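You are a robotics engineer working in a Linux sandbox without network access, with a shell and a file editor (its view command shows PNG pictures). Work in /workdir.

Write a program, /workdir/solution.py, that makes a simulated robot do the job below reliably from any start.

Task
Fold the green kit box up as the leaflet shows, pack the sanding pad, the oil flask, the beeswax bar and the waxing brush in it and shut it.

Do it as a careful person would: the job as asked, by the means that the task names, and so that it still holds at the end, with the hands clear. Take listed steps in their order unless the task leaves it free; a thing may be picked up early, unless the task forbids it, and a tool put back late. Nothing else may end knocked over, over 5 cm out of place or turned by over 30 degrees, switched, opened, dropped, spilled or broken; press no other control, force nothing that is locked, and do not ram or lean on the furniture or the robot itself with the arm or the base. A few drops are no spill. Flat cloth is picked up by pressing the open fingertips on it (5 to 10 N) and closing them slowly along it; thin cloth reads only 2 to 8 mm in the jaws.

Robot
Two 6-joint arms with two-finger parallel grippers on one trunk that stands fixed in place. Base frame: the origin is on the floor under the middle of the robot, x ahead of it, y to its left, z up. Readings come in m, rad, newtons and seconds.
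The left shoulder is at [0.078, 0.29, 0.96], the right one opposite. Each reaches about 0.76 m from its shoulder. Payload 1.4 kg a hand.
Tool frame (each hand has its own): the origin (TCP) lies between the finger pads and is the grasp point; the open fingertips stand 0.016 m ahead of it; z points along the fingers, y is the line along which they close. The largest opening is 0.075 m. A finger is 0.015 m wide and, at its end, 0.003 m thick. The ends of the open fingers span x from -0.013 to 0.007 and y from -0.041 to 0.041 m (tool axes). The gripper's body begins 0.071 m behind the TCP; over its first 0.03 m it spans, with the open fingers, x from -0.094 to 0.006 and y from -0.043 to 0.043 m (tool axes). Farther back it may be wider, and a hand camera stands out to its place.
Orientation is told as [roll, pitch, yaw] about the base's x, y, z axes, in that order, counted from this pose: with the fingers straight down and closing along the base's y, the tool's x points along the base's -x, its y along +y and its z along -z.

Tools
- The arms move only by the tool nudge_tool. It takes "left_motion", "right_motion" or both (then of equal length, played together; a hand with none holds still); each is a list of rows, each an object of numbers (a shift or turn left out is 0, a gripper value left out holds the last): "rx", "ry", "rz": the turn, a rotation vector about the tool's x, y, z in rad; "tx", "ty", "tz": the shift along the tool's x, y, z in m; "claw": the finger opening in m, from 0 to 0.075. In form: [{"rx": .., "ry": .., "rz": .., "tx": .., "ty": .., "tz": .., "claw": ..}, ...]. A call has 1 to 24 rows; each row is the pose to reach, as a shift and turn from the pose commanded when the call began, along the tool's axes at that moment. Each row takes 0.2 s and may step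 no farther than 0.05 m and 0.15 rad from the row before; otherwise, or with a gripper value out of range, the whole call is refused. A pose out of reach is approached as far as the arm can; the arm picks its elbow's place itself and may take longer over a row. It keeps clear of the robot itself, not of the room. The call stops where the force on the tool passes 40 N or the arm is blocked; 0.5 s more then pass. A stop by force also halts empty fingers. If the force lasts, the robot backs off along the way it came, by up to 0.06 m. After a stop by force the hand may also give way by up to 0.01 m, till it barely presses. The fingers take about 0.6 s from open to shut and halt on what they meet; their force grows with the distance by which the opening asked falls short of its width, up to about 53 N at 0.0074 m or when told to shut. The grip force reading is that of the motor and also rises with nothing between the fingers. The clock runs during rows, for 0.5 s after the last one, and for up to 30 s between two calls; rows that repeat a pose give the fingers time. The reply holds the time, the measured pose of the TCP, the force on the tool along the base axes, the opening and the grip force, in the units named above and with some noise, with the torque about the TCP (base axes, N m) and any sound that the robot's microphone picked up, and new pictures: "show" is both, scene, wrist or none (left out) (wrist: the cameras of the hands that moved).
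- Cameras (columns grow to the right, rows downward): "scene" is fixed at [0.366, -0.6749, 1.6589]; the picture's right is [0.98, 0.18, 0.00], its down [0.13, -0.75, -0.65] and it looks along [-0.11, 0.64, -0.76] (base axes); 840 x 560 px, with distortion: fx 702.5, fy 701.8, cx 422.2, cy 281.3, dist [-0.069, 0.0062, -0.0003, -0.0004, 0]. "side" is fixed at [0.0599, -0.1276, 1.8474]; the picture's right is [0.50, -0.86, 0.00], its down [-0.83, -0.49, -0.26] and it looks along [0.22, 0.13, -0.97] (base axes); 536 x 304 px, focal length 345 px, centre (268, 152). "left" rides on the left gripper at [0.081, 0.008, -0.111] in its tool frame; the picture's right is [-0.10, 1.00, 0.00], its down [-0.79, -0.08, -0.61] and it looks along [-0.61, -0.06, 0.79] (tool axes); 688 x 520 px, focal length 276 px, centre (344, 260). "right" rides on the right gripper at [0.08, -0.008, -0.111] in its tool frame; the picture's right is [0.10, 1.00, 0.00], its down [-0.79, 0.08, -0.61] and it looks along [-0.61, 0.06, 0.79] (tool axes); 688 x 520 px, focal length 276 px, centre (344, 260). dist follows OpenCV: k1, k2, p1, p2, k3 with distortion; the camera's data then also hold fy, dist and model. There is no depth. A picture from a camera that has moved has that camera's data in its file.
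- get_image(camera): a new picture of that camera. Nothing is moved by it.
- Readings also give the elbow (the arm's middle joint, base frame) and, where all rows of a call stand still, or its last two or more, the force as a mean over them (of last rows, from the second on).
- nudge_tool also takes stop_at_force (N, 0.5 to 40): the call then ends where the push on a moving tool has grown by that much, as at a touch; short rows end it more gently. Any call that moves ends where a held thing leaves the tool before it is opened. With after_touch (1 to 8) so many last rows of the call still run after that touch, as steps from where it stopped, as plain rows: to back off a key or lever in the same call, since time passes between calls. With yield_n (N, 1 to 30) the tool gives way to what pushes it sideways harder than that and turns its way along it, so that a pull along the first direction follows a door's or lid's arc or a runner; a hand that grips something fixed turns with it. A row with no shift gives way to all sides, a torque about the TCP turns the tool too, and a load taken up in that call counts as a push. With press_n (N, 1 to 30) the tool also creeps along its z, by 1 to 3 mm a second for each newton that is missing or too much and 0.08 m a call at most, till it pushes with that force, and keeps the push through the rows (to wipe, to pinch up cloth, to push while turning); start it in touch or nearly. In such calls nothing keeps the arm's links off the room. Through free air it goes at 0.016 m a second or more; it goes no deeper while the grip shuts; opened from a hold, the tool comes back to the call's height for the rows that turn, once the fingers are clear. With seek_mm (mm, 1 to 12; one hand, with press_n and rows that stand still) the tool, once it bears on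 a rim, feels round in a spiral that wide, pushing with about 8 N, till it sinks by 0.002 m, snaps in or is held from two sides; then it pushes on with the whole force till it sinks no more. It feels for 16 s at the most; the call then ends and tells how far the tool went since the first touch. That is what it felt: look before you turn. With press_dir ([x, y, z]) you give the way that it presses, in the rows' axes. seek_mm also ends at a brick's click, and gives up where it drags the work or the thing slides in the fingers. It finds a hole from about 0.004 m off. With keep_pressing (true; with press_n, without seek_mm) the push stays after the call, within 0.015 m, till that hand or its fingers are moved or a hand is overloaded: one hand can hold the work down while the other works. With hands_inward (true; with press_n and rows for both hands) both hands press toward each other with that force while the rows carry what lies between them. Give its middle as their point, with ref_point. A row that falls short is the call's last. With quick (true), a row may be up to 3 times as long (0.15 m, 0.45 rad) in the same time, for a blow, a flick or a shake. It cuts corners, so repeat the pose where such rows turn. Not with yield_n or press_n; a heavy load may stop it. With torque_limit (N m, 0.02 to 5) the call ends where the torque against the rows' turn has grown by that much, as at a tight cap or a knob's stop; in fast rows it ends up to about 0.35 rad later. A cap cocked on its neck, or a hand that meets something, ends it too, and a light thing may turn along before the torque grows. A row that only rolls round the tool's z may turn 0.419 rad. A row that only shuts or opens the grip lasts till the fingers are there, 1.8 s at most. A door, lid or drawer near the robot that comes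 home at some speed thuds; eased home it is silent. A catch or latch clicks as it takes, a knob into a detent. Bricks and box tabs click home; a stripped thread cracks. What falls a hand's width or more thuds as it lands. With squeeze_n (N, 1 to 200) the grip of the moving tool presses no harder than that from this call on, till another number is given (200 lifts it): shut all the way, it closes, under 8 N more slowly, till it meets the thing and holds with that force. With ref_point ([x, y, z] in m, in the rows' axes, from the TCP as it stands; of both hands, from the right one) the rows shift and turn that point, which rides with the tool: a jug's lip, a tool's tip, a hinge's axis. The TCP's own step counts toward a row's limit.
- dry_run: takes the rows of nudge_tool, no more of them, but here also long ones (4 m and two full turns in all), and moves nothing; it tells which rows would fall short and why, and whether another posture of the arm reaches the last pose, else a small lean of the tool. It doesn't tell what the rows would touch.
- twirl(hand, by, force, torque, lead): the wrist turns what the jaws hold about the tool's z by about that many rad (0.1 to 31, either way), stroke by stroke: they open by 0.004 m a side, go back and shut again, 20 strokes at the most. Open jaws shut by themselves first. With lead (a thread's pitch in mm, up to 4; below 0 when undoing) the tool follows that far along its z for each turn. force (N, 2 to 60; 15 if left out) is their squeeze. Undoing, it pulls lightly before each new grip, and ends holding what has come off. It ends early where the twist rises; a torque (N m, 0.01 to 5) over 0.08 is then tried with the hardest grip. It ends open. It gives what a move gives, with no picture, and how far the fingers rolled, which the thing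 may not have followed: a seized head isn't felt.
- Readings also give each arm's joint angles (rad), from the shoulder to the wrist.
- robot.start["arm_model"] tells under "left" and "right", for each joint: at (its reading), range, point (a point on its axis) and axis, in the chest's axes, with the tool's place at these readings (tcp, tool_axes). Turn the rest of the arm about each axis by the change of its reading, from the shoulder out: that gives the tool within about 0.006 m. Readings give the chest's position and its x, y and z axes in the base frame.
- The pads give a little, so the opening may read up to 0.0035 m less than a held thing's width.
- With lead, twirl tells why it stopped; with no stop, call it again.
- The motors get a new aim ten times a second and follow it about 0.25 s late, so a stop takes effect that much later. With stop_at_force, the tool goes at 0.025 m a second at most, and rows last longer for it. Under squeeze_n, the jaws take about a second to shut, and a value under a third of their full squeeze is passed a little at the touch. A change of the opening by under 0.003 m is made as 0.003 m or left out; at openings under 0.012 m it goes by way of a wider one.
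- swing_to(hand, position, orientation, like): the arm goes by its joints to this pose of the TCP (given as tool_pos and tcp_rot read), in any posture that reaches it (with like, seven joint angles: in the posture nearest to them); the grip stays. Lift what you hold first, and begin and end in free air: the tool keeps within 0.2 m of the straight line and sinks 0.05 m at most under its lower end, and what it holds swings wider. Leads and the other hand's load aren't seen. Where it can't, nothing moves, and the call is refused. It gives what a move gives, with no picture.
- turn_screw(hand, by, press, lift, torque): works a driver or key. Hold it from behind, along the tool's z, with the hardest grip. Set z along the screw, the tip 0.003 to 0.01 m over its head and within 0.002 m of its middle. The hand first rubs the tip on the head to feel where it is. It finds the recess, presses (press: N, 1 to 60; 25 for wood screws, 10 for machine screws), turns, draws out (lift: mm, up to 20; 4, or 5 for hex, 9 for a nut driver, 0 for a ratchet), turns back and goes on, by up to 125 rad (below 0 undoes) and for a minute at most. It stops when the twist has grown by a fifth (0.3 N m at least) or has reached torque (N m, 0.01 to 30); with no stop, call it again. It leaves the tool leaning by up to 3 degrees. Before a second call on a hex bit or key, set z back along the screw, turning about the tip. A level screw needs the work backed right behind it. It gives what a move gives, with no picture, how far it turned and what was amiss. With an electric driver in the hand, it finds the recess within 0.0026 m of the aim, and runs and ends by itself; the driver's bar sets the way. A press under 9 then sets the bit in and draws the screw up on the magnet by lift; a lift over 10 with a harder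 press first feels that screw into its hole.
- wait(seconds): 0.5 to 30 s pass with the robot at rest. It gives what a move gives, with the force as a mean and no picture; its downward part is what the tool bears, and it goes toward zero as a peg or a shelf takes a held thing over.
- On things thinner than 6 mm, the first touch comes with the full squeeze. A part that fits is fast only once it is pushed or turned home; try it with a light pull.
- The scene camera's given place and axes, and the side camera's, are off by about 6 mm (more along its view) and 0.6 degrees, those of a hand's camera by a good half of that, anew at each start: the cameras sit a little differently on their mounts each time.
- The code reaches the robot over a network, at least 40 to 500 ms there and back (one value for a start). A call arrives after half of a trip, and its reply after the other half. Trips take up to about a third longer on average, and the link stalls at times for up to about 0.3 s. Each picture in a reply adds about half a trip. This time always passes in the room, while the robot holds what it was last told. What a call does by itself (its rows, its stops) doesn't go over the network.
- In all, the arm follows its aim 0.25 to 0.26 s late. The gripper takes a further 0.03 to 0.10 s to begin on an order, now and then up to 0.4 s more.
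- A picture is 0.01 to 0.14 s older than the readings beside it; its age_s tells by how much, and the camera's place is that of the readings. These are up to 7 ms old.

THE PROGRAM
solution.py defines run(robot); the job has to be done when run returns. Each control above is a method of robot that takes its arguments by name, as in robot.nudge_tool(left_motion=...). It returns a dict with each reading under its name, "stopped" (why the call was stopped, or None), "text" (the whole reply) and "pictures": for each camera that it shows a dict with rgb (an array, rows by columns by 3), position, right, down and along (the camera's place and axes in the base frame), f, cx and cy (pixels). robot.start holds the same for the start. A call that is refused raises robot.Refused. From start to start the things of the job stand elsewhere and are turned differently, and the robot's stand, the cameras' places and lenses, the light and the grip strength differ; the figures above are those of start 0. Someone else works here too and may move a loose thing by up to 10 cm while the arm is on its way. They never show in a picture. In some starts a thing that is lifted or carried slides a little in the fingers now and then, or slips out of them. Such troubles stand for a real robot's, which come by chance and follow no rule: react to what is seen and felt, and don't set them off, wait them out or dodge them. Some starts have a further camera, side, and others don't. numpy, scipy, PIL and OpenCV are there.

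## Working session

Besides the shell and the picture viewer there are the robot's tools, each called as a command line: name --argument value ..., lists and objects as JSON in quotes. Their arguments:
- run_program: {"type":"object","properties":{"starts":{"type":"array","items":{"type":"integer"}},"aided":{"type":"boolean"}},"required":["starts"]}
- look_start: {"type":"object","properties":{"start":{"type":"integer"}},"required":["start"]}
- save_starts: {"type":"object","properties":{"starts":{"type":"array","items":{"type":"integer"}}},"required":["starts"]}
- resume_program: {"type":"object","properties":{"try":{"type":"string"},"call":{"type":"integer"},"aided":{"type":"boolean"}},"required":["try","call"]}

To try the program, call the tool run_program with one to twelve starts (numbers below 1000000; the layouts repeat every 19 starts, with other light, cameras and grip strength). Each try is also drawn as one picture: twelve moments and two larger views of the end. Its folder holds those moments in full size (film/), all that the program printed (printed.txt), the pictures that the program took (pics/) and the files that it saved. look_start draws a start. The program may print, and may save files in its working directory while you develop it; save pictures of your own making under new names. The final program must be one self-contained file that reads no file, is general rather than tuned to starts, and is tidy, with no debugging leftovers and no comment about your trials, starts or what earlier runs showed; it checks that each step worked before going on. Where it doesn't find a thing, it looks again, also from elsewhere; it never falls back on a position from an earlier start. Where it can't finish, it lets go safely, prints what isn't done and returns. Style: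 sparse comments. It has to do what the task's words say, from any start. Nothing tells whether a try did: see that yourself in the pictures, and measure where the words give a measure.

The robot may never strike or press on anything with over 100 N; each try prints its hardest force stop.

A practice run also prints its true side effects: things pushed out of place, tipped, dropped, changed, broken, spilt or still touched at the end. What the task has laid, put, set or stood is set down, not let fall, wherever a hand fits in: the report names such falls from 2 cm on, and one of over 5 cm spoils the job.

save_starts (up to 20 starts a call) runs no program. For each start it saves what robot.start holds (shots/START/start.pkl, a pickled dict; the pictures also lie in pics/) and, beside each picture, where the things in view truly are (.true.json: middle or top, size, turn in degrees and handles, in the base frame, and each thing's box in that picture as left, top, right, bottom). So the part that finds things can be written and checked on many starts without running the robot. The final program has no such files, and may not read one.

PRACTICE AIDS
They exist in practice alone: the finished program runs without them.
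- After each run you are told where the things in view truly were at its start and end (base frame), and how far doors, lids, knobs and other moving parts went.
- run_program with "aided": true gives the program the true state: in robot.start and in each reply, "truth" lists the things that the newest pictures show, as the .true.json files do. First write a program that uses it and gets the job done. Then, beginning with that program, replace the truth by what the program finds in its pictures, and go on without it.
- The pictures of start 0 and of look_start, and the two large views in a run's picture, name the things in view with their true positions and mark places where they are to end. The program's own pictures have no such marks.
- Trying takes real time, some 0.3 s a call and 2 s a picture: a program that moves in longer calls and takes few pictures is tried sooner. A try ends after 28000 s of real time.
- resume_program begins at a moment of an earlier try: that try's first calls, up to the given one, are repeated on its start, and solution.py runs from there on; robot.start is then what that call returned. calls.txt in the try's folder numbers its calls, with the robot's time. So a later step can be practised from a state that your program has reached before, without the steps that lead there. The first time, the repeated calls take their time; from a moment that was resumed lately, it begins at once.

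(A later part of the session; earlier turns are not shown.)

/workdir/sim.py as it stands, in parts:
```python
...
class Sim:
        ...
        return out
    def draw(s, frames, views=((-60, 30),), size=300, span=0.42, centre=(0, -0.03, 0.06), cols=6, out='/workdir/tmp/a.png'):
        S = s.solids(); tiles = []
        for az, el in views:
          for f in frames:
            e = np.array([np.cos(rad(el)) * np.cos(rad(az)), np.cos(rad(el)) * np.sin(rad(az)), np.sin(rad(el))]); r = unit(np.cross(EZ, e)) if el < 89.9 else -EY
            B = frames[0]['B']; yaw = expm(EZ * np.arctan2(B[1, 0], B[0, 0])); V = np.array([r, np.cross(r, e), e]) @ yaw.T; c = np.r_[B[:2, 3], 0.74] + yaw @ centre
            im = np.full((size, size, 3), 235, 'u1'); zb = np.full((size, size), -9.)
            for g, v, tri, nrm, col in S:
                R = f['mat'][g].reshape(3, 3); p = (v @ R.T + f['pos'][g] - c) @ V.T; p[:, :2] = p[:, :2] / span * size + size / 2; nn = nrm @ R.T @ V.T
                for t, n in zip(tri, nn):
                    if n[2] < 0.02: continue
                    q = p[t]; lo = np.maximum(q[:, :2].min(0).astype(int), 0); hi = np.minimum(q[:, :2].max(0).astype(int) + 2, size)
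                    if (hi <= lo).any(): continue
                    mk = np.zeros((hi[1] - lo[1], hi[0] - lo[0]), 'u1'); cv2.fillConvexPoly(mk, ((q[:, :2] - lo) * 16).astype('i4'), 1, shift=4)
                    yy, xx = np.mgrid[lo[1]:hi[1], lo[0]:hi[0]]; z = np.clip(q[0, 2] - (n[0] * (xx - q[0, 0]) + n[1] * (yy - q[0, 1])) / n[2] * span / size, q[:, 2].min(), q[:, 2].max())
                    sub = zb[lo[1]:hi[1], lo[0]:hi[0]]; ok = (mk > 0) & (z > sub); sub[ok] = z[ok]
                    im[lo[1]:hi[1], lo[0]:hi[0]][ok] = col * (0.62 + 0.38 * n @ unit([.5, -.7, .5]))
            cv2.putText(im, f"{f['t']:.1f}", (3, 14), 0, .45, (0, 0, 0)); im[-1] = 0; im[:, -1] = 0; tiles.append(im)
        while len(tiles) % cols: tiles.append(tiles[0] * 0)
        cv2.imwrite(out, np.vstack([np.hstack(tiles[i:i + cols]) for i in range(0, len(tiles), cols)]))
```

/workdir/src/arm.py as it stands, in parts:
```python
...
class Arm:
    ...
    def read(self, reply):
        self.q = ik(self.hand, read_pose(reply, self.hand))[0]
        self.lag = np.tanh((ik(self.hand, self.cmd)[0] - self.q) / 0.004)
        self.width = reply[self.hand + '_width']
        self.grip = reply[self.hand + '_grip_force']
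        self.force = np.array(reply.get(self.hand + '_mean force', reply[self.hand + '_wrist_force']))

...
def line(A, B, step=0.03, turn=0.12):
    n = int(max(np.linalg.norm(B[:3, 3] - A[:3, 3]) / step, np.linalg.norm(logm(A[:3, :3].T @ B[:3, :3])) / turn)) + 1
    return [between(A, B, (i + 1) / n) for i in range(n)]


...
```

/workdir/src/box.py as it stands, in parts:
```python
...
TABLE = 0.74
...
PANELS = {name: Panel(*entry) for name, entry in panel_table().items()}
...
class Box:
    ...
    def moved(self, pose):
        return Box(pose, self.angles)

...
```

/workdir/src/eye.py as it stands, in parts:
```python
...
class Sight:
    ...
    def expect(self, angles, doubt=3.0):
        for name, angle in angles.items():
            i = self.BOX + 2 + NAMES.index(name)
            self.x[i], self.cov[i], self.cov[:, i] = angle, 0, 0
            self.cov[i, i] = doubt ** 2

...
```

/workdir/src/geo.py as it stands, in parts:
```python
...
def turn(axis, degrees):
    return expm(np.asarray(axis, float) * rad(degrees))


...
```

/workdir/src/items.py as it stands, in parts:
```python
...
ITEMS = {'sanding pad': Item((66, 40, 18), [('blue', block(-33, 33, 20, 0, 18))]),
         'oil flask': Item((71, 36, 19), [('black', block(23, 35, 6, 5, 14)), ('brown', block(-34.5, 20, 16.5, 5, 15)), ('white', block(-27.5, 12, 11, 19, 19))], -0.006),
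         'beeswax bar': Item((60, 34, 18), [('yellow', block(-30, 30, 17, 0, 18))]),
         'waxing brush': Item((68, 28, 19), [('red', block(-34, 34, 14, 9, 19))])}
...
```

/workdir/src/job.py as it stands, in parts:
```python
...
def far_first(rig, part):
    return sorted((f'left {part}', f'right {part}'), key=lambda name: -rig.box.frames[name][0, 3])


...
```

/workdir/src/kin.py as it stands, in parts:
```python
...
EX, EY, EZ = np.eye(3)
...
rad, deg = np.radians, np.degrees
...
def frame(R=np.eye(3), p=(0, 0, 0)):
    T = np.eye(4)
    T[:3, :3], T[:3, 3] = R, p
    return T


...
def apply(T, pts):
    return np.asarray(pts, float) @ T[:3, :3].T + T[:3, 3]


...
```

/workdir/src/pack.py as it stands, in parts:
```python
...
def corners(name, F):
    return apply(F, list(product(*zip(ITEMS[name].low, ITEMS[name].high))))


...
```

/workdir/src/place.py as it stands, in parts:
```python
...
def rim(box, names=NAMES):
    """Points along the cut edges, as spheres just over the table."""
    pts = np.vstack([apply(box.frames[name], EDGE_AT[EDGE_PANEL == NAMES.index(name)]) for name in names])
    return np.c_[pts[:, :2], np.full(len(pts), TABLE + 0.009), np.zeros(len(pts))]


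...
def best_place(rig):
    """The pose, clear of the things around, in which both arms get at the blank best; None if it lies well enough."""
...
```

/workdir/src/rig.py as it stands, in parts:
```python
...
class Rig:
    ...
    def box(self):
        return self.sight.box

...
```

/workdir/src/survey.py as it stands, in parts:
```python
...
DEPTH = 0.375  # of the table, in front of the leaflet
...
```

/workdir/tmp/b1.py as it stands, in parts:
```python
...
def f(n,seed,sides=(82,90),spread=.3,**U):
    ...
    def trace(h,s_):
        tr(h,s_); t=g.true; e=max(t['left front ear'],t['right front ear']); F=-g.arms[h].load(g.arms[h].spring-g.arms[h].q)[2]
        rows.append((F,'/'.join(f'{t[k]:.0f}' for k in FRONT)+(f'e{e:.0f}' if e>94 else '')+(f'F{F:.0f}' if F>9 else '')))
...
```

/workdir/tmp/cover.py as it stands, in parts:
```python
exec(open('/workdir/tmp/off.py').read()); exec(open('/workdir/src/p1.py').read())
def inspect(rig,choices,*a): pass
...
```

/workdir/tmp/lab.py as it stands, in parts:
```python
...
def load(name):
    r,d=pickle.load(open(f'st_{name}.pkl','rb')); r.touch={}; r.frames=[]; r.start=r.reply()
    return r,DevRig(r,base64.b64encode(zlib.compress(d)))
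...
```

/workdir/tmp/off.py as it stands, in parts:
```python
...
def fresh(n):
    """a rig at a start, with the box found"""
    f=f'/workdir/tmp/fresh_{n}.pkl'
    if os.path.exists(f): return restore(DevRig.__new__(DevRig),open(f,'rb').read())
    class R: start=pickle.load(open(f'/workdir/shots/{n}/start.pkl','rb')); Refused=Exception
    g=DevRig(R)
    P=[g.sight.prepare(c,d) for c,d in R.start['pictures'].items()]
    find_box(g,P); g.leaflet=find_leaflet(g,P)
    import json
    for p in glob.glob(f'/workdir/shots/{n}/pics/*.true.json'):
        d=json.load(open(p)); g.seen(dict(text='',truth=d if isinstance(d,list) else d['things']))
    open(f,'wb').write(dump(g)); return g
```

```bash
cd /workdir; export OMP_NUM_THREADS=1 OPENBLAS_NUM_THREADS=1; cat > tmp/bp.py <<'E'
exec(open('/workdir/tmp/off.py').read())
import json
def truth(n): return {x['name']:x for f in glob.glob(f'/workdir/shots/{n}/pics/*.true.json') for x in json.load(open(f))['things']}
tiles=[]
for n in range(19):
    g=fresh(n); t_=truth(n); g.items={k:frame(turn(EZ,t_[k]['yaw']),(*t_[k]['centre'][:2],TABLE)) for k in ITEMS}; ys=np.r_[rim(g.box)[:,1],[F[1,3] for F in g.items.values()]]; g.span=ys.min(),ys.max()
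    P=g.box.pose; yaw=lambda P:deg(np.arctan2(P[1,0],P[0,0]))
    near=far_first(g,'side')[int(P[0,3]>0.42)]; g.sight.expect({near:85,near.split()[0]+' front ear':0})
    G=best_place(g)
    print(n,f'edge {g.leaflet[0,3]-DEPTH:.3f} start {P[0,3]:.3f} {P[1,3]:.3f} {yaw(P):.0f} ->', 'stay' if G is None else f'{G[0,3]:.3f} {G[1,3]:.3f} {yaw(G):.0f}')
    im=np.full((200,300,3),255,'u1'); px=lambda p:np.int32(np.c_[(0.42-p[:,1])*330,(0.76-p[:,0])*330])
    for B,col in ((g.box,(180,180,180)),(g.box.moved(P if G is None else G),(0,130,0))):
        for k,p in PANELS.items(): cv2.polylines(im,[px(apply(B.frames[k],p.outline))],True,col)
    for k,F in g.items.items(): cv2.fillConvexPoly(im,cv2.convexHull(px(corners(k,F))),(0,0,200))
    for k,x in t_.items():
        if k not in ITEMS and 'green' not in k and 'centre' in x and 'size' in x and x['centre'][2]>0.73 and 'goal' not in k:
            s=np.array(x['size']); cv2.polylines(im,[cv2.convexHull(px(apply(frame(turn(EZ,x.get('yaw',0)),x['centre']),np.array(list(product((-.5,.5),(-.5,.5),[0])))*s)))],True,(200,100,0))
    for x in (g.leaflet[0,3],g.leaflet[0,3]-DEPTH): cv2.line(im,(0,int((0.76-x)*330)),(300,int((0.76-x)*330)),(0,0,0))
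    cv2.putText(im,str(n),(3,14),0,.5,(0,0,0)); im[:,-1]=0; im[-1]=0; tiles.append(im)
tiles.append(tiles[0]*0); cv2.imwrite('/workdir/tmp/a.png',np.vstack([np.hstack(tiles[i:i+5]) for i in range(0,20,5)]))
E
python3 tmp/bp.py
```

```text
0 edge 0.160 start 0.369 0.185 -2 -> stay
1 edge 0.226 start 0.391 0.072 19 -> 0.415 0.087 0
2 edge 0.168 start 0.370 0.143 -17 -> 0.365 0.158 0
3 edge 0.319 start 0.443 0.098 -9 -> 0.428 0.113 0
4 edge 0.253 start 0.436 0.193 13 -> 0.440 0.193 8
5 edge 0.214 start 0.352 0.140 26 -> 0.403 0.155 4
6 edge 0.273 start 0.438 0.202 -36 -> 0.415 0.202 0
7 edge 0.212 start 0.383 0.182 -29 -> 0.340 0.197 -13
8 edge 0.176 start 0.357 0.248 -18 -> 0.378 0.233 0
9 edge 0.178 start 0.397 0.049 4 -> 0.378 0.064 0
10 edge 0.275 start 0.458 0.109 -18 -> 0.390 0.124 0
11 edge 0.274 start 0.475 0.142 8 -> 0.440 0.142 8
12 edge 0.213 start 0.413 0.146 -5 -> 0.403 0.146 0
13 edge 0.217 start 0.390 0.245 -21 -> 0.403 0.200 0
14 edge 0.220 start 0.385 0.132 2 -> stay
15 edge 0.276 start 0.442 0.070 -14 -> 0.403 0.085 0
16 edge 0.217 start 0.343 0.096 -17 -> 0.353 0.111 -13
17 edge 0.313 start 0.460 0.045 173 -> 0.428 0.030 176
18 edge 0.176 start 0.357 0.135 17 -> 0.378 0.150 0
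```

View /workdir/tmp/a.png

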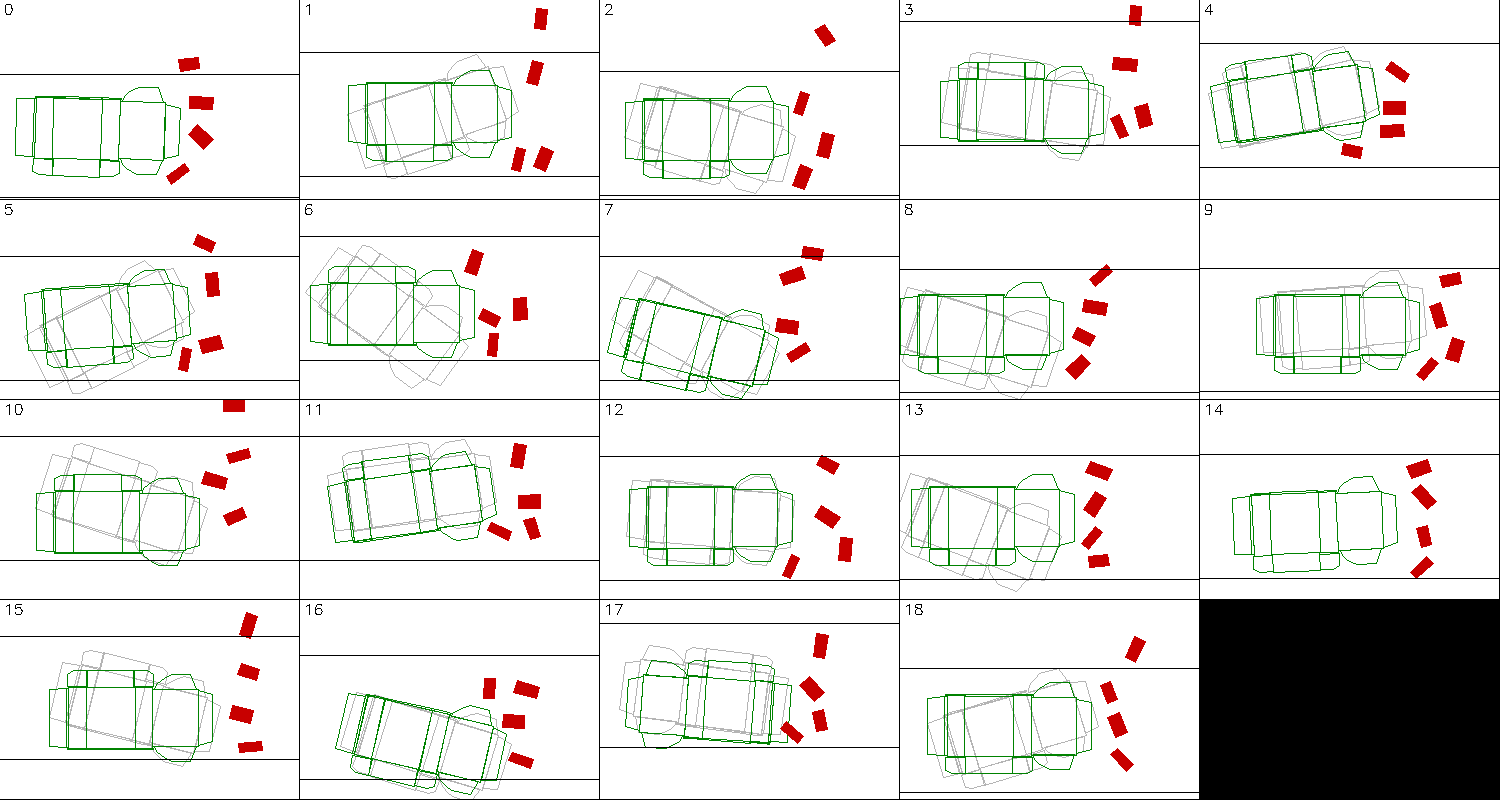

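```bash
cd /workdir; cat tmp/pk.py | head -30; python3 tmp/pk.py 044 | tail -75 | cut -c1-90 | awk '{printf "%-62s", $0; if(NR%2==0) print ""}'
```

```text
import re,sys,glob,collections
K={'inner wall':('wt','iw'),'left side':('ls',),'right side':('rs',),'flap':('fl',),'left wing':('lw',),'right wing':('rw',)}
out=collections.defaultdict(list)
for d in sorted(sum((glob.glob(f'/workdir/runs/{a}*') for a in sys.argv[1:]),[])):
    L=open(d+'/log.txt').read().split('\n'); 
    for i,l in enumerate(L):
        m=re.match(r'([lr]) lift the (.*?) \(\((.*?)\)',l)
        if not m: continue
        blk=[]
        for x in L[i+1:]:
            blk.append(x)
            if x.startswith('=>') or x.startswith('SETBACK'): break
        ang=lambda s: sum(int(v) for k in K[m[2]] for v in re.findall(rf'\b{k}=(-?\d+)',s.split('||')[0]))
        tr=[x for x in blk if re.match(r'   \d+ ',x)]
        ws=[re.search(r'w (\d+)',x)[1] for x in tr[3:]]
        out[m[2]].append(f"{d.split('start')[1]}{m[1]}({m[3].replace(' ','')}) {ang(tr[0]) if tr else ''}:{'/'.join(str(ang(x)) for x in tr[4:])} w{'/'.join(ws)} -> {'SB' if blk[-1].startswith('SETB') else ang(blk[-1])}")
for k,v in out.items(): print(k); print('\n'.join('  '+' | '.join(v[i:i+3]) for i in range(0,len(v),3)))
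inner wall                                                      0l(0,0,0,0,50) 0:0/27/46 w75/65/57/48 -> 12 | 1l(0,15,0,0,43) 0:0/24/44 w75/60/56/51 -> 
  11l(0,0,0,0,50) 0:0/26/0 w75/70/63/30 -> 2 | 11l(0,15,0,0,50) 2:2/29/50 w75/63/59/53 ->   15l(0,0,0,0,50) 8:8/32/54 w75/68/58/52 -> 15 | 16l(0,0,0,0,50) 0:0/27/48 w75/63/56/47 ->
  18l(0,0,0,0,43) 0:0/23/42 w75/62/58/46 -> 8 | 18l(0,0,0,0,43) 8:8/33/51 w75/63/50/47 ->   3l(0,0,0,0,50) 0:0/26/50 w75/61/55/52 -> 12 | 5l(-0.012,0,0,0,43) 0:0/23 w75/53/47 -> 0 
  7l(0,0,0,0,50) 0:0/27/46 w75/63/51/48 -> 11                 left side                                                     
  0l(0.03,15,180,0,50) 0:0/27/13 w75/60/56/34 -> 13 | 1l(0.055,0,0,0,50) 0:0/0 w75/68/39 -  10r(-0.055,-38,180,0,50) 0:0 w74/52 -> SB | 10r(-0.055,-38,180,0,50) 6:6 w74/57 -> SB | 
  11l(0.055,15,180,10,43) 0:0/0 w75/60/32 -> 0 | 11l(0.055,15,180,10,36) 0:0/0 w75/60/38 -  15r(-0.055,-28,180,0,50) 0:0/27/44 w73/62/55/49 -> 17 | 16l(0.03,28,180,0,50) 0:0/26/8 w
  17r(0.03,28,0,0,50) 0:0/27/48 w75/70/67/58 -> 20 | 18l(0.03,28,180,0,43) 0:0/2/2 w75/57/  18l(0.03,28,180,0,43) 4:4/5 w75/61/31 -> 5 | 18l(0.03,28,180,0,36) 5:5/6 w75/58/18 -> 6 
  2l(0.03,15,180,0,50) 0:0/26/13 w75/65/58/38 -> 13 | 3l(0.03,15,180,10,43) 0:0/23/13 w75/  7r(-0.03,-28,180,0,50) 0:0/26/44 w74/61/55/48 -> 17         
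right side                                                      0r(0.03,28,0,0,50) 0:0/25/9 w75/63/60/24 -> 9 | 1l(-0.03,0,180,0,50) 0:0/25/41 w74/64/58
  11l(-0.055,-15,0,0,50) 0:0/26/11 w75/59/56/28 -> 11 | 15r(0.055,15,0,0,50) 0:0/25/10 w74  16l(0,-28,0,-10,36) 0:0/0/0 w75/70/51/21 -> 0 | 16l(-0.03,-15,0,-10,50) 0:0/0 w75/69/41 
  16l(-0.055,-15,0,-10,43) 0:0/0 w75/63/38 -> 0 | 16l(-0.03,-15,0,-10,43) 0:0/0/0 w75/70/4  16l(-0.055,-28,0,0,43) 2:2/0/0 w74/71/43/7 -> 0 | 17r(-0.055,-38,180,0,43) 0:0/0/0 w75/5
  18r(0.055,15,0,0,43) 0: w -> SB | 18r(0.055,15,0,0,43) 0: w -> SB | 18r(0.03,28,0,0,50)   18r(0.055,15,0,0,43) 0: w -> SB | 18r(0.03,28,0,0,43) 0: w -> SB | 18r(0.055,28,0,0,50) 
  18r(0.055,15,0,0,43) 0: w -> SB | 18r(0.03,28,0,0,50) 0: w -> SB | 2l(0.03,-15,0,0,43) 0  3l(0,-15,0,0,43) 0:0/22/36 w74/66/59/50 -> 13 | 5r(0.055,15,180,0,43) 0:0/23/12 w75/66/6
  7l(0,0,0,0,43) 0:0/22/38 w75/60/56/48 -> 13                 flap                                                          
  10r(0,0,180,0,50) 0:0/25/40 w65/57/51/41 -> 15 | 2r(0,0,180,0,50) 0:0/24/41 w66/56/49/41  5r(0,-15,180,0,50) 0:0/26/42 w66/56/50/41 -> 16 | 7r(0,-15,180,0,43) 0:0/22/37 w66/54/51
left wing                                                       10r(0,-15,180,0,50) 0:0/26 w66/54/50 -> SB | 2r(0,-38,180,0,43) 0:0/23 w66/50/47 -> SB |
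  5r(-0.015,-28,180,0,43) 2:2/25 w66/54/48 -> SB              right wing                                                    
  10r(0.015,38,0,10,50) 0:0/0 w67/60/23 -> 0 | 10r(0,15,0,0,43) 0:0/24/39 w66/61/58/46 -> 
```

```bash
cd /workdir; wc -c src/*.py; cat src/fold.py
```

```text
  5772 src/arm.py
  3631 src/box.py
  1503 src/caldata.py
  9514 src/dev.py
 18058 src/eye.py
 23458 src/fold.py
  2282 src/geo.py
  5188 src/items.py
  4465 src/job.py
  3168 src/kin.py
   718 src/p1.py
    38 src/p2.py
  9400 src/pack.py
  5567 src/place.py
 16613 src/rig.py
  4859 src/shut.py
  8039 src/survey.py
122273 total


# ---------------------------------------------------------------- folding
CREASE = 1.2  # N m that a metre of crease resists with


def resistance(name, angle, rest):
    """The moment of a crease that is bent on from where it rests. A side's ears come down on the flat walls and must bend too."""
    return CREASE * PANELS[name].width * (np.clip((angle - rest) / (12 + 0.9 * rest), 0, 1) + name.endswith('side') * np.interp(angle, (130, 145), (0, 1)))


def hand_axes(F, tilt, lean, roll, skew=0):
    """Pointing at a panel that lies flat in F, tilted over its crease and leaning along it; at roll 0 the jaws close across it."""
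    return F[:3, :3] @ turn(EY, -tilt) @ turn(EZ, skew) @ turn(EX, -lean) @ turn(EZ, roll) @ tool(-EZ, x=EY)


def finger_points(claw, side):
    sides = (1, -1) if side == 0 else (side,)
    return np.vstack([(EDGES + [0, claw / 2, 0]) * [1, s, 1] for s in sides])


def against(box, name, R, along, overlap, side=0, back=0.0, flank=True):
    """The pose in which a finger of the shut hand (side 0: both) touches a panel's outer face, its tip that far from the free edge,
    and the place on the panel where it touches. With flank, a panel that has not come upright yet is met by the finger's flank on its edge.
    """
    F, panel = box.frames[name], PANELS[name]
    out, normal = F[:3, 0], F[:3, 2]
    edge = apply(F, (panel.length, along, -CARD / 2))
    if flank and normal[2] > 0:
        tip, away = edge - EZ * min(overlap, edge[2] - TABLE - 0.001), np.cross(F[:3, 1], EZ)
    else:
        tip, away = edge - overlap * out, -normal
    T = at_point(R, tip, (0.002, 0, TIP_Z))
    p = (apply(T, finger_points(0, side)) - edge) @ F[:3, :3]
    depth = p[:, 2] / -(away @ normal)
    reach = p[:, 0] + depth * (away @ out)
    on = (reach < 0.001) & (p[:, 1] + along > panel.low[1]) & (p[:, 1] + along < panel.high[1])
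    first = np.argmax(np.where(on, depth, -1 - reach))
    return shifted(T, away * (back + depth[first])), (panel.length + reach[first], along + p[first, 1])


def pushing(box, name, T, load):
    """A step that pushes a panel on; while that lies low, also toward its crease so that its edge stays on the finger."""
    F = box.frames[name]
    return Step(T, 0.0, -F[:3, 0] * np.interp(F[2, 2], (0.3, 0.8), (0.5, 6.0)) * (load > 0), box=box, normal=F[:3, 2], load=load)


def hold_steps(box, option, force=16.0):
    name, spot, heading, lean, roll = option
    R = turn(EZ, heading) @ turn(EY, lean) @ turn(EZ, roll) @ DOWN
    own = (0.007 if R[2, 0] < 0 else -0.003, 0, TIP_Z)
    return [Step(at_point(R, apply(box.frames[name], (*spot, 0)) + EZ * CARD / 2, own), 0.0, -force * EZ, own)]


def hold_options(hand, box, holds):
    options = []
    for rank, (name, spot) in enumerate(holds):
        way = BASES[hand] - apply(box.frames[name], (*spot, 0))
        home = deg(np.arctan2(way[1], way[0]))
        options += [(0.4 * rank + (swing / 60) ** 2 + ((lean - 38) / 16) ** 2 + (roll % 180 != 0) * 0.3, (name, spot, round(home + swing), lean, roll))
                    for swing, lean, roll in product(range(-80, 81, 20), (15, 28, 38, 46), range(0, 360, 45))]
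    return options


def approach(rig, hand, pose_of, claw):
    """Travels to a pose close to the work, looks from there, and makes up for what that shows."""
    rig.travel(hand, pose_of(), claw)
    rig.sight.loosen(0.002)
    if not rig.look(hand) and not rig.look('scene', 'side'):
        raise Setback('the box is not where it was')
    rig.follow(hand, [Step(pose_of())], limit=3)


def take_hold(rig, hand, hold):
    def step(tipped=False):
        rig.sight.tipped = tipped
        return hold_steps(rig.box, hold)[0]

    approach(rig, hand, lambda: shifted(step().T, 0.012 * EZ), 0.0)
    above, last = step().T, step(hold[0] == 'lid')
    down = [Step(T) for T in line(shifted(above, 0.006 * EZ), last.T, 0.007)]
    rig.ease(hand, down + [Step(last.T, 0.0, last.push * part, last.point) for part in (0.2, 0.5, 0.8, 1, 1)])
    rig.holder, rig.holding, rig.held = hand, last, hold[:2]


def let_go(rig):
    hand, step, tipped = rig.holder, rig.holding, rig.sight.tipped
    rig.holder, rig.sight.tipped = None, False
    if hand:
        rig.send({hand: [Step(step.T, 0.0, step.push * part, step.point) for part in (0.6, 0.3, 0)]})
        rig.withdraw(hand, 0.03 + 0.025 * tipped)


def swept_card(boxes):
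    """Points on the edges of the panels that move from box to box, as spheres that may be passed more closely than an arm."""
    pts = [np.zeros((0, 3))]
    for a, b in zip(boxes, boxes[1:]):
        change = {name: b.angles[name] - angle for name, angle in a.angles.items()}
        moving = [any(abs(change[link]) > 3 for link in lineage(name)) for name in NAMES]
        for t in np.linspace(0, 1, int(sum(map(abs, change.values())) / 8) + 2):
            frames = list(a.folded({name: a.angles[name] + t * by for name, by in change.items()}).frames.values())
            pts += [apply(frames[i], EDGE_AT[EDGE_PANEL == i][::2]) for i in np.flatnonzero(moving)]
    pts = np.vstack(pts)
    return np.c_[pts, np.full(len(pts), -0.005)]


def assign(rig, what, options, steps_of, holds):
    """Chooses which hand does a job and how, and has the other one hold the box down. Each new try varies the choice."""
    rig.sight.tipped = holds[0][0] == 'lid'
    box, plans = rig.box, []
    options = [(dislike + rig.tries * rig.dice.random(), option) for dislike, option in options]
    if rig.holder and rig.held in holds:
        hand = other(rig.holder)
        option, cost = rig.choose(hand, options, steps_of, rig.spheres(rig.holder))
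        if option is not None and gaps_between(rig.spheres(rig.holder)[0], swept_card([step.box for step in steps_of(option)])).min() > 0.012:
            plans.append((cost - 3, hand, option, None))
    for hand in HANDS:
        option, cost = rig.choose(hand, options, steps_of, None, min([HOPELESS] + [plan[0] for plan in plans]))
        if option is None:
            continue
        helper, card = other(hand), swept_card([step.box for step in steps_of(option)])
        real, told = rig.swept(hand, steps_of(option))
        hold, _ = rig.choose(helper, hold_options(helper, box, holds), lambda o: hold_steps(box, o), (np.vstack([real, card]), told), 400)
        if hold is None:
            continue
        steps = hold_steps(box, hold)
        option, cost = rig.choose(hand, options, steps_of, rig.swept(helper, steps))
        if option is not None:
            plans.append((cost + rig.cost(helper, steps, (card, told[-1:])) + 0.4 * holds.index(hold[:2]), hand, option, hold))
    if not plans:
        raise Trouble(f'no way to {what}')
    cost, hand, option, hold = min(plans, key=lambda plan: plan[0])
    if hold:
        rig.sight.tipped = bool(rig.holder) and rig.held[0] == 'lid'
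        let_go(rig)
        if gaps_between(rig.spheres(hand)[0], rig.swept(other(hand), hold_steps(box, hold))[0]).min() < 0.08:
            rig.travel(hand, home_pose(hand))
        take_hold(rig, other(hand), hold)
    rig.worker = hand
    rig.planned(hand, what, (option, hold), cost, lambda _: steps_of(option))
    return hand, option


def peel(rig, names, places, holds, down=14.0, squeeze=8.0, inward=6.0):
    """Lifts a low panel's edge: one fingertip rests on the card inside the crease, the other pinches the edge up."""
    length = sum(PANELS[name].length for name in names)
    rest = sum(rig.box.angles[name] for name in names)

    def grip(option, angle, inside=min(0.016, 0.069 - length), pin=None):
        along, lean, roll, skew, _ = option
        H = rig.box.crease(names[0])
        span = np.array([inside + length * np.cos(rad(angle)) + 0.005 * (angle == 0), length * np.sin(rad(angle))])
        R = hand_axes(H, deg(np.arctan2(span[1], span[0])) - 3, lean, roll, skew)
        width = min(OPEN, np.linalg.norm(span) / np.cos(rad(skew)))
        own = np.array([0.007 if R[2, 0] < -0.02 else -0.003, np.sign(-R[:, 1] @ H[:3, 0]) * width / 2, TIP_Z])
        pin = apply(H, (-inside, along, CARD / 2)) if pin is None else pin
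        point = own * [1, np.interp(angle, (0, 6), (0.3, 1)), 1] + R[2] * span[1]
        push = -down * EZ - inward * H[:3, 0] * np.interp(angle, (0, 50), (1, 0.8))
        return Step(at_point(R, pin, own), width, push, point, rig.box.folded({name: (rest + angle) / len(names) for name in names})), own

    options = [(i * 0.2 + (lean / 25) ** 2 + (skew / 7) ** 2 + ((50 - top) / 12) ** 2, (along, lean, roll, skew, top))
               for (i, along), lean, roll, skew, top in product(enumerate(places), (0, 15, -15, 28, -28, 38, -38), (0, 180), (0, 10, -10, 18, -18), (50, 43, 36, 29))]
    hand, option = assign(rig, 'lift the ' + names[-1], options, lambda o: [grip(o, angle)[0] for angle in (0, o[-1])], holds)
    arm, top = rig.arms[hand], option[-1]
    approach(rig, hand, lambda: shifted(grip(option, 0)[0].T, (0.012 + length * np.sin(rad(rest))) * EZ), grip(option, 0)[0].claw)
    start, own = grip(option, 0)
    rig.follow(hand, [Step(shifted(start.T, z * EZ)) for z in (0.005, 0.003)], limit=3)
    rig.send({hand: [Step(start.T, None, -part * down * EZ, start.point) for part in (0.15, 0.4, 0.7, 1)] + [start]}, rest=1)
    rig.trace(hand, start)
    rig.send({hand: [Step(start.T, 0.0, start.push, start.point)]}, squeeze_n=squeeze)
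    rig.trace(hand, start)
    pin = apply(arm.pose, own * [1, arm.width / start.claw, 1])
    pin[2] = TABLE + CARD
    inside = max(0.0, arm.width * np.cos(rad(option[3])) - length + 0.002)
    for angles in np.array_split(np.linspace(0, top, top // 3)[1:], 2):
        steps = [grip(option, angle, inside, pin)[0] for angle in angles]
        rig.send({hand: [Step(step.T, None, step.push, step.point) for step in steps]})
        rig.trace(hand, steps[-1])
        if arm.width < length - 0.012:
            break
    last = steps[-1]
    rig.send({hand: [Step(last.T, OPEN, -0.6 * down * EZ, own)] * 2}, squeeze_n=200)
    rig.ease(hand, [Step(last.T, None, -0.3 * down * EZ, own), Step(last.T), Step(shifted(last.T, 0.015 * EZ))])
    rig.sight.expect({names[-1]: kept_angle(rest + angles[-1] - 4)}, 6)


def overhang(R, F):
    """How far the shut fingers' flank that faces the crease hangs over."""
    p = finger_points(0, 0) @ R.T
    low, high = p[p[:, 2] < p[:, 2].min() + 0.005], p[p[:, 2] < p[:, 2].min() + 0.025]
    return deg(np.arctan2((low @ F[:3, 0]).min() - (high @ F[:3, 0]).min(), 0.02))


def fold_over(rig, name, top, places, holds):
    """Pushes a raised panel over with the shut fingers, then lets it spring back to what it keeps."""
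    panel = PANELS[name]
    rig.sight.tipped = holds[0][0] == 'lid'
    H, rest = rig.box.crease(name), rig.box.angles[name]
    deep = 0.3 * panel.length
    first = min(deep, panel.length * np.sin(rad(rest)) - 0.001)

    def push(option, angle, back=0.0):
        along, tilt, lean, roll = option
        now = rig.box.folded({name: angle})
        overlap = np.interp(angle, (55, 90), (first, deep))
        T, (out, _) = against(now, name, hand_axes(H, tilt, lean, roll), along, overlap, back=back)
        return pushing(now, name, T, (back <= 0) * resistance(name, angle + 1, rest) / max(out, panel.length - overlap))

    def press(angle, share=1.0):
        step = push(option, angle)
        return Step(step.T, 0.0, share * step.load * step.normal, box=step.box)

    hang = {pose: overhang(hand_axes(H, *pose), H) for pose in product((-25, -15, -5, 5, 15, 25), (0, 15, -15, 30, -30, 42, -42), range(0, 360, 45))}
    options = [(i * 0.2 + (max(0, h + 5) / 12) ** 2 + (pose[0] / 30) ** 2 + (pose[1] / 30) ** 2 + (pose[2] % 90 != 0) * 0.3, (along, *pose))
               for i, along in enumerate(places) for pose, h in hang.items() if h < 45]
    hand, option = assign(rig, 'fold the ' + name, options, lambda o: [push(o, rest, 0.008), push(o, 80), push(o, top)], holds)
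    approach(rig, hand, lambda: shifted(push(option, rest, 0.008).T, 0.008 * EZ), 0.0)
    rig.follow(hand, [Step(push(option, rest, 0.006).T)] * 2, limit=3)
    angles, free = np.linspace(rest, top, int((top - rest) / 9) + 2), rig.arms[hand].bias
    rig.follow(hand, [push(option, angle) for angle in angles[angles < 85]], patience=3)
    rig.arms[hand].bias = free
    rig.follow(hand, [press(angle, 0.85) for angle in np.r_[angles[angles >= 85], top]], 8, patience=2)
    kept = kept_angle(top)
    rig.ease(hand, [press(angle, max(0, 0.6 - i / 10)) for i, angle in enumerate(np.linspace(top, kept - 10, 12))] + [push(option, kept - 10, 0.006)], rows=8)
    rig.sight.expect({name: kept}, 6)
    rig.sight.doubt([ear for ear in NAMES if PANELS[ear].parent == name], 5)
    rig.withdraw(hand)


def fold_ear(rig, name, holds, top=163, loose=0.0048):
    """Takes the ear loosely between the jaws and turns it in, far past square and back."""
    rest, upward = rig.box.angles[name], np.sign(rig.box.crease(name)[2, 1])

    def held(option, angle, claw=loose, lift=0.0, pull=0.0):
        out, toward, lean, aslant, more, ahead, flip = option
        now, askew = rig.box.folded({name: angle}), max(0, ahead - angle + rest)
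        F = now.frames[name]
        axes, point = (F @ bend(askew))[:3, :3], apply(F, (out, 0.002 * upward, 0))
        way = lean * unit((point - BASES[toward]) * [1, 1, 0]) @ axes
        across = np.clip(way[2], -aslant, aslant)
        axes = axes @ turn(EZ, upward * (way[0] + more)) @ turn(EX, -upward * across)
        T = at_point(tool(-upward * axes[:, 1], y=flip * axes[:, 2]), point, (0.002, 0, TIP_Z + lift))
        return Step(T, claw + 0.025 * np.sin(rad(askew + abs(across))), pull * resistance(name, angle, rest) / out * F[:3, 2], box=now)

    leans = [(HANDS[0], 0, 0)] + list(product(HANDS, (14, 24, 33), (0, 10)))
    options = [((lean / 20) ** 2 + (aslant / 5) ** 2 + (more / 16) ** 2 + (ahead / 16) ** 2 + (0.047 - out) * 100, (out, toward, lean, aslant, more, ahead, flip))
               for out, (toward, lean, aslant), more, ahead, flip in product((0.047, 0.04), leans, (0, 12, -12), (0, 15, 30), (1, -1))]
    hand, option = assign(rig, 'fold the ' + name, options, lambda o: [held(o, rest, 0.026, 0.025)] + [held(o, a) for a in (rest, 45, 85, 125, top) if a >= rest], holds)
    approach(rig, hand, lambda: held(option, rest, 0.026, 0.03).T, 0.026)
    rig.follow(hand, [held(option, rest, 0.026, lift) for lift in (0.012, 0)], limit=2)
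    rig.send({hand: [held(option, rest)]}, rest=1, squeeze_n=200)
    for angles in np.array_split(np.linspace(rest, top, int((top - rest) / 7) + 5)[1:], 4):
        rig.send({hand: [held(option, angle, pull=0.8) for angle in angles]})
        rig.trace(hand, held(option, angles[-1]))
        rig.arms[hand].make_up(0.6, 2)
    kept = kept_angle(top - 6)
    rig.ease(hand, [held(option, angle) for angle in np.linspace(top, kept, 11)])
    rig.send({hand: [held(option, kept, 0.024, lift) for lift in (0, 0, 0.012, 0.03, 0.05)]})
    rig.sight.expect({name: kept}, 6)
    rig.sight.doubt([PANELS[name].parent], 3)


FRONT = ('front wall', 'wall top', 'inner wall')
LOCKED = {'front wall': 90, 'wall top': 85, 'inner wall': 95, 'left side': 89, 'right side': 89, 'left front ear': 90, 'right front ear': 90}
HEEL = np.array([-0.085, 0, -0.071])


def astride(rig, option, height, claw, down=0.0):
    """The jaws round the end of the double wall, the hand leaning so far that its heel lies on the wall's top."""
    lean, roll = option
    H, box = rig.box.crease('front wall'), rig.box.folded(LOCKED)
    ahead = hand_axes(H, 0, 0, roll)[:, 0]
    T = at_point(tool(-EZ, x=ahead) @ turn(EY, lean), apply(H, (-0.004, 0, height)) + 0.066 * ahead)
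    return Step(T, claw, -down * EZ - 2 * H[:3, 0], HEEL, box.folded(dict.fromkeys(FRONT, 0)))


TUNE = dict(hook=68, wall=86, hook2=66, over=0, lim=6, pat=2, flat=8, low=0.7)


def roll_front(rig, holds):
    """Bends the inner wall into a hook, pushes the front wall up by it, and rolls it over the ears."""
    box, rig.sounds = rig.box, []
    H = box.crease('front wall')
    wall, hook = box.angles['front wall'], box.angles['wall top'] + box.angles['inner wall']
    rest = wall + hook
    first = min(0.012, apply(box.frames['inner wall'], (0.052, 0, -CARD / 2))[2] - TABLE - 0.001)
    U = TUNE
    # the front wall's angle, the wall top's and the inner wall's, and the share of their strength that wall and hook resist with
    path = np.array([(wall, box.angles['wall top'], box.angles['inner wall'], 0, 0)] + [row for row in (
        (U['flat'] + 2, 16, 24, 0.9, 0.9), (U['flat'], U['hook'] * 0.4, U['hook'] * 0.6, U['low'], 1), (25, U['hook'] * 0.39, U['hook'] * 0.58, 1, 0.95), (U['wall'], U['hook2'] * 0.4, U['hook2'] * 0.6, 1, 0.85),
        (U['wall'] + 1, 30, 70, 0.9, 1.2), (88, 45, 95, 0.9, 1.3), (90, 90, 90, 0.9, 1)) if sum(row[:3]) > rest + 10 and row[0] > wall - 5])

    def state(total):
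        row = [np.interp(total, path[:, :3].sum(1), column) for column in path.T]
        return rig.box.folded(dict(zip(FRONT, row))), np.array(row[3:])

    def push(option, total, back=0.0):
        along, tilt, lean, roll, steep, _ = option
        now, shares = state(total)
        R = hand_axes(H, np.interp(total, (40, 70, 90, 145, 185, 225, 270), (tilt, U['over'], U['over'], -steep, -steep, -8, 8)), lean, roll)
        side = np.sign(-R[:, 1] @ H[:3, 0])
        T, (out, _) = against(now, 'inner wall', R, along, np.interp(total, (40, 75), (first, 0.012)), side, back, flank=total < 90)
        claw = np.interp(total, (105, 140), (0, 0.058))
        if total > 145:
            claw = min(0.058, trailing_gap(now, T, side) + np.interp(total, (175, 200), (0.005, 0)))
        touch = apply(now.frames['inner wall'], (out, along, 0))
        levers = np.array([np.cross(-H[:3, 1], touch - apply(now.frames[name], (x, along, 0))) for name, x in (('front wall', 0), ('wall top', 0.0035))])
        force = np.linalg.lstsq(np.vstack([levers, 0.004 * np.eye(3)]), np.r_[shares * CREASE * 0.18, 0, 0, 0], rcond=None)[0]
        force = force * np.interp(total, (200, 250), (1, 0)) - np.interp(total, (200, 235, 270), (0, 5, 3)) * EZ
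        force -= now.frames['front wall'][:3, 0] * max(0, np.interp(total, (60, 90), (6.5, 0)) + force @ now.frames['front wall'][:3, 0]) * (total < 90)
        return Step(T @ frame(p=(0, -side * claw / 2, 0)), claw, force * (back <= 0), (0, side * claw / 2, TIP_Z), now)

    def trailing_gap(now, T, side):
        F = now.frames['front wall']
        p = (apply(T, finger_points(0, -side)) - F[:3, 3]) @ F[:3, :3]
        way = -side * T[:3, 1] @ F[:3, :3]
        gap = (p[:, 2] + CARD / 2) / -way[2]
        reach = p[:, 0] + gap * way[0]
        return max(0.0, gap[reach < max(0.0545, reach.min() + 0.001)].max())

    def steps_of(option):
        rolling = [push(option, rest, 0.008)] + [push(option, total) for total in (80, 144, 180, 220, 266) if total > rest]
        return rolling + [astride(rig, (option[-1], option[3]), 0.01, 0.012, 20)]

    options = [(((0.055 - along) / 0.02) ** 2 + ((tilt + 15) / 12) ** 2 + (lean / 18) ** 2 + ((28 - steep) / 8) ** 2 + (22 - heel) / 2,
                (along * np.cos(rad(roll)), tilt, lean, roll, steep, heel))
               for along, tilt, lean, roll, steep, heel in product((0.055, 0.04, 0.025), (-15, -5, 5, 15), (0, 12, -12, 24, -24), (0, 180), (28, 20), (22, 19))]
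    hand, option = assign(rig, 'fold the front wall', options, steps_of, holds)
    approach(rig, hand, lambda: shifted(push(option, rest, 0.008).T, 0.008 * EZ), push(option, rest).claw)
    rig.follow(hand, [Step(push(option, rest, 0.006).T)] * 2, limit=3)
    totals = np.linspace(270, rest, int((270 - rest) / 9) + 2)[::-1]
    rig.follow(hand, [push(option, total) for total in totals], limit=U['lim'], patience=U['pat'])
    rig.send({hand: [Step(push(option, 270).T, 0.0)]}, rest=4, squeeze_n=40)
    rig.trace(hand, push(option, 270))
    rig.mark('rolled')
    seat_tabs(rig, hand, (option[-1], option[3]))


def seat_tabs(rig, hand, option):
    """Presses the wall's top down with the heel of the hand while the jaws pinch the tabs into their slots."""
    arm = rig.arms[hand]

    def pressing(claw, down, rise=0.0):
        return astride(rig, option, apply(inv(rig.box.crease('front wall')), tip_of(arm.pose))[2] + rise, claw, down)

    arm.bias = np.zeros(6)
    rig.send({hand: [Step(T, 0.022) for T in line(arm.pose, astride(rig, option, 0.02, 0).T, 0.01, 0.06)]}, rest=1, squeeze_n=200)
    rig.follow(hand, [astride(rig, option, 0.018, 0.016), astride(rig, option, 0.016, 0.012)], limit=4)
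    for downs in ((6, 13, 19, 24), (18, 27), (18, 30)):
        for down in downs:
            rig.send({hand: [pressing(0.012, down)]}, rest=1)
            rig.trace(hand, pressing(0.012, down))
        rig.send({hand: [pressing(0.0, down)]}, rest=2)
        rig.trace(hand, pressing(0.0, 24))
        rig.send({hand: [pressing(0.016, down)]}, rest=2)
        rig.trace(hand, pressing(0.016, 24))
        if 'click' in rig.sounds:
            break
    rig.ease(hand, [pressing(0.03, down) for down in (24, 16, 8, 0)] + [pressing(0.03, 0, 0.01)])
    rig.sight.expect(LOCKED, 1 if 'click' in rig.sounds else 4)
    rig.withdraw(hand, 0.05)


def raise_back(rig, holds):
    """Takes the flap loosely between the jaws, stands the back wall up by it, and lays the lid back again."""
    rest = rig.box.angles['flap']

    def held(option, angle):
        along, steep, first, last, end, flip = option
        now = rig.box.folded({'back wall': angle, 'lid': np.interp(angle, (0, 20), (0, 4)), 'flap': np.interp(angle, (0, 10, 30, 90), (steep, steep - 8, 25, end))})
        F = now.frames['flap']
        R = tool(F[:3, :3] @ turn(EZ, np.interp(angle, (20, 85), (first, last))) @ -EX, y=flip * F[:3, 2])
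        return Step(at_point(R, apply(F, (0.024, along, 0)), (0.002, 0, TIP_Z)), 0.006, box=now)

    def under(option, back, lift=0.0):
        R, H = held(option, 0).T[:3, :3], rig.box.crease('flap')
        edge = PANELS['flap'].length * np.cos(rad(rest))
        return Step(at_point(R, apply(H, (edge - 0.014 + back, option[0], 0.003 + lift)), (0.002, -np.sign(R[2, 1]) * 0.015, TIP_Z)), 0.03, box=rig.box)

    options = [((first / 30) ** 2 + ((last - first) / 50) ** 2 + (along / 0.06) ** 2 + ((15 - end) / 30) ** 2 + (steep - 36) / 10, (along, steep, first, last, end, flip))
               for along, steep, first, last, end, flip in product((0, 0.03, -0.03, 0.05, -0.05), (36, 48, 60), (0, 15, -15, 30, -30), range(-60, 61, 20), (15, 0, -15), (1, -1))]
    hand, option = assign(rig, 'raise the back wall', options, lambda o: [under(o, 0.022), under(o, 0)] + [held(o, angle) for angle in (10, 45, 70, 90)], holds)
    approach(rig, hand, lambda: under(option, 0.022, 0.02).T, 0.03)
    rig.follow(hand, [under(option, *place) for place in ((0.022, 0.007), (0.02, 0), (0.01, 0), (0, 0), (0, 0))], limit=3)
    rig.send({hand: [Step(under(option, 0, 0.008).T, 0.014), held(option, 3)]}, rest=1, squeeze_n=200)
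    rig.trace(hand, held(option, 3))
    for start, end in ((3, 60), (60, 94), (94, 20), (20, 0)):
        rig.send({hand: [held(option, angle) for angle in np.linspace(start, end, abs(end - start) // 5 + 2)[1:]]})
        rig.trace(hand, held(option, end))
    rig.ease(hand, [held(option, angle) for angle in np.linspace(0, 20, 6)])
    rig.send({hand: [Step(held(option, 20).T @ frame(p=-back * EZ), 0.03) for back in (0, 0, 0.015, 0.03, 0.045)]})
    rig.sight.expect({'back wall': 18, 'lid': 0, 'flap': max(rest, kept_angle(option[1]))}, 4)
```

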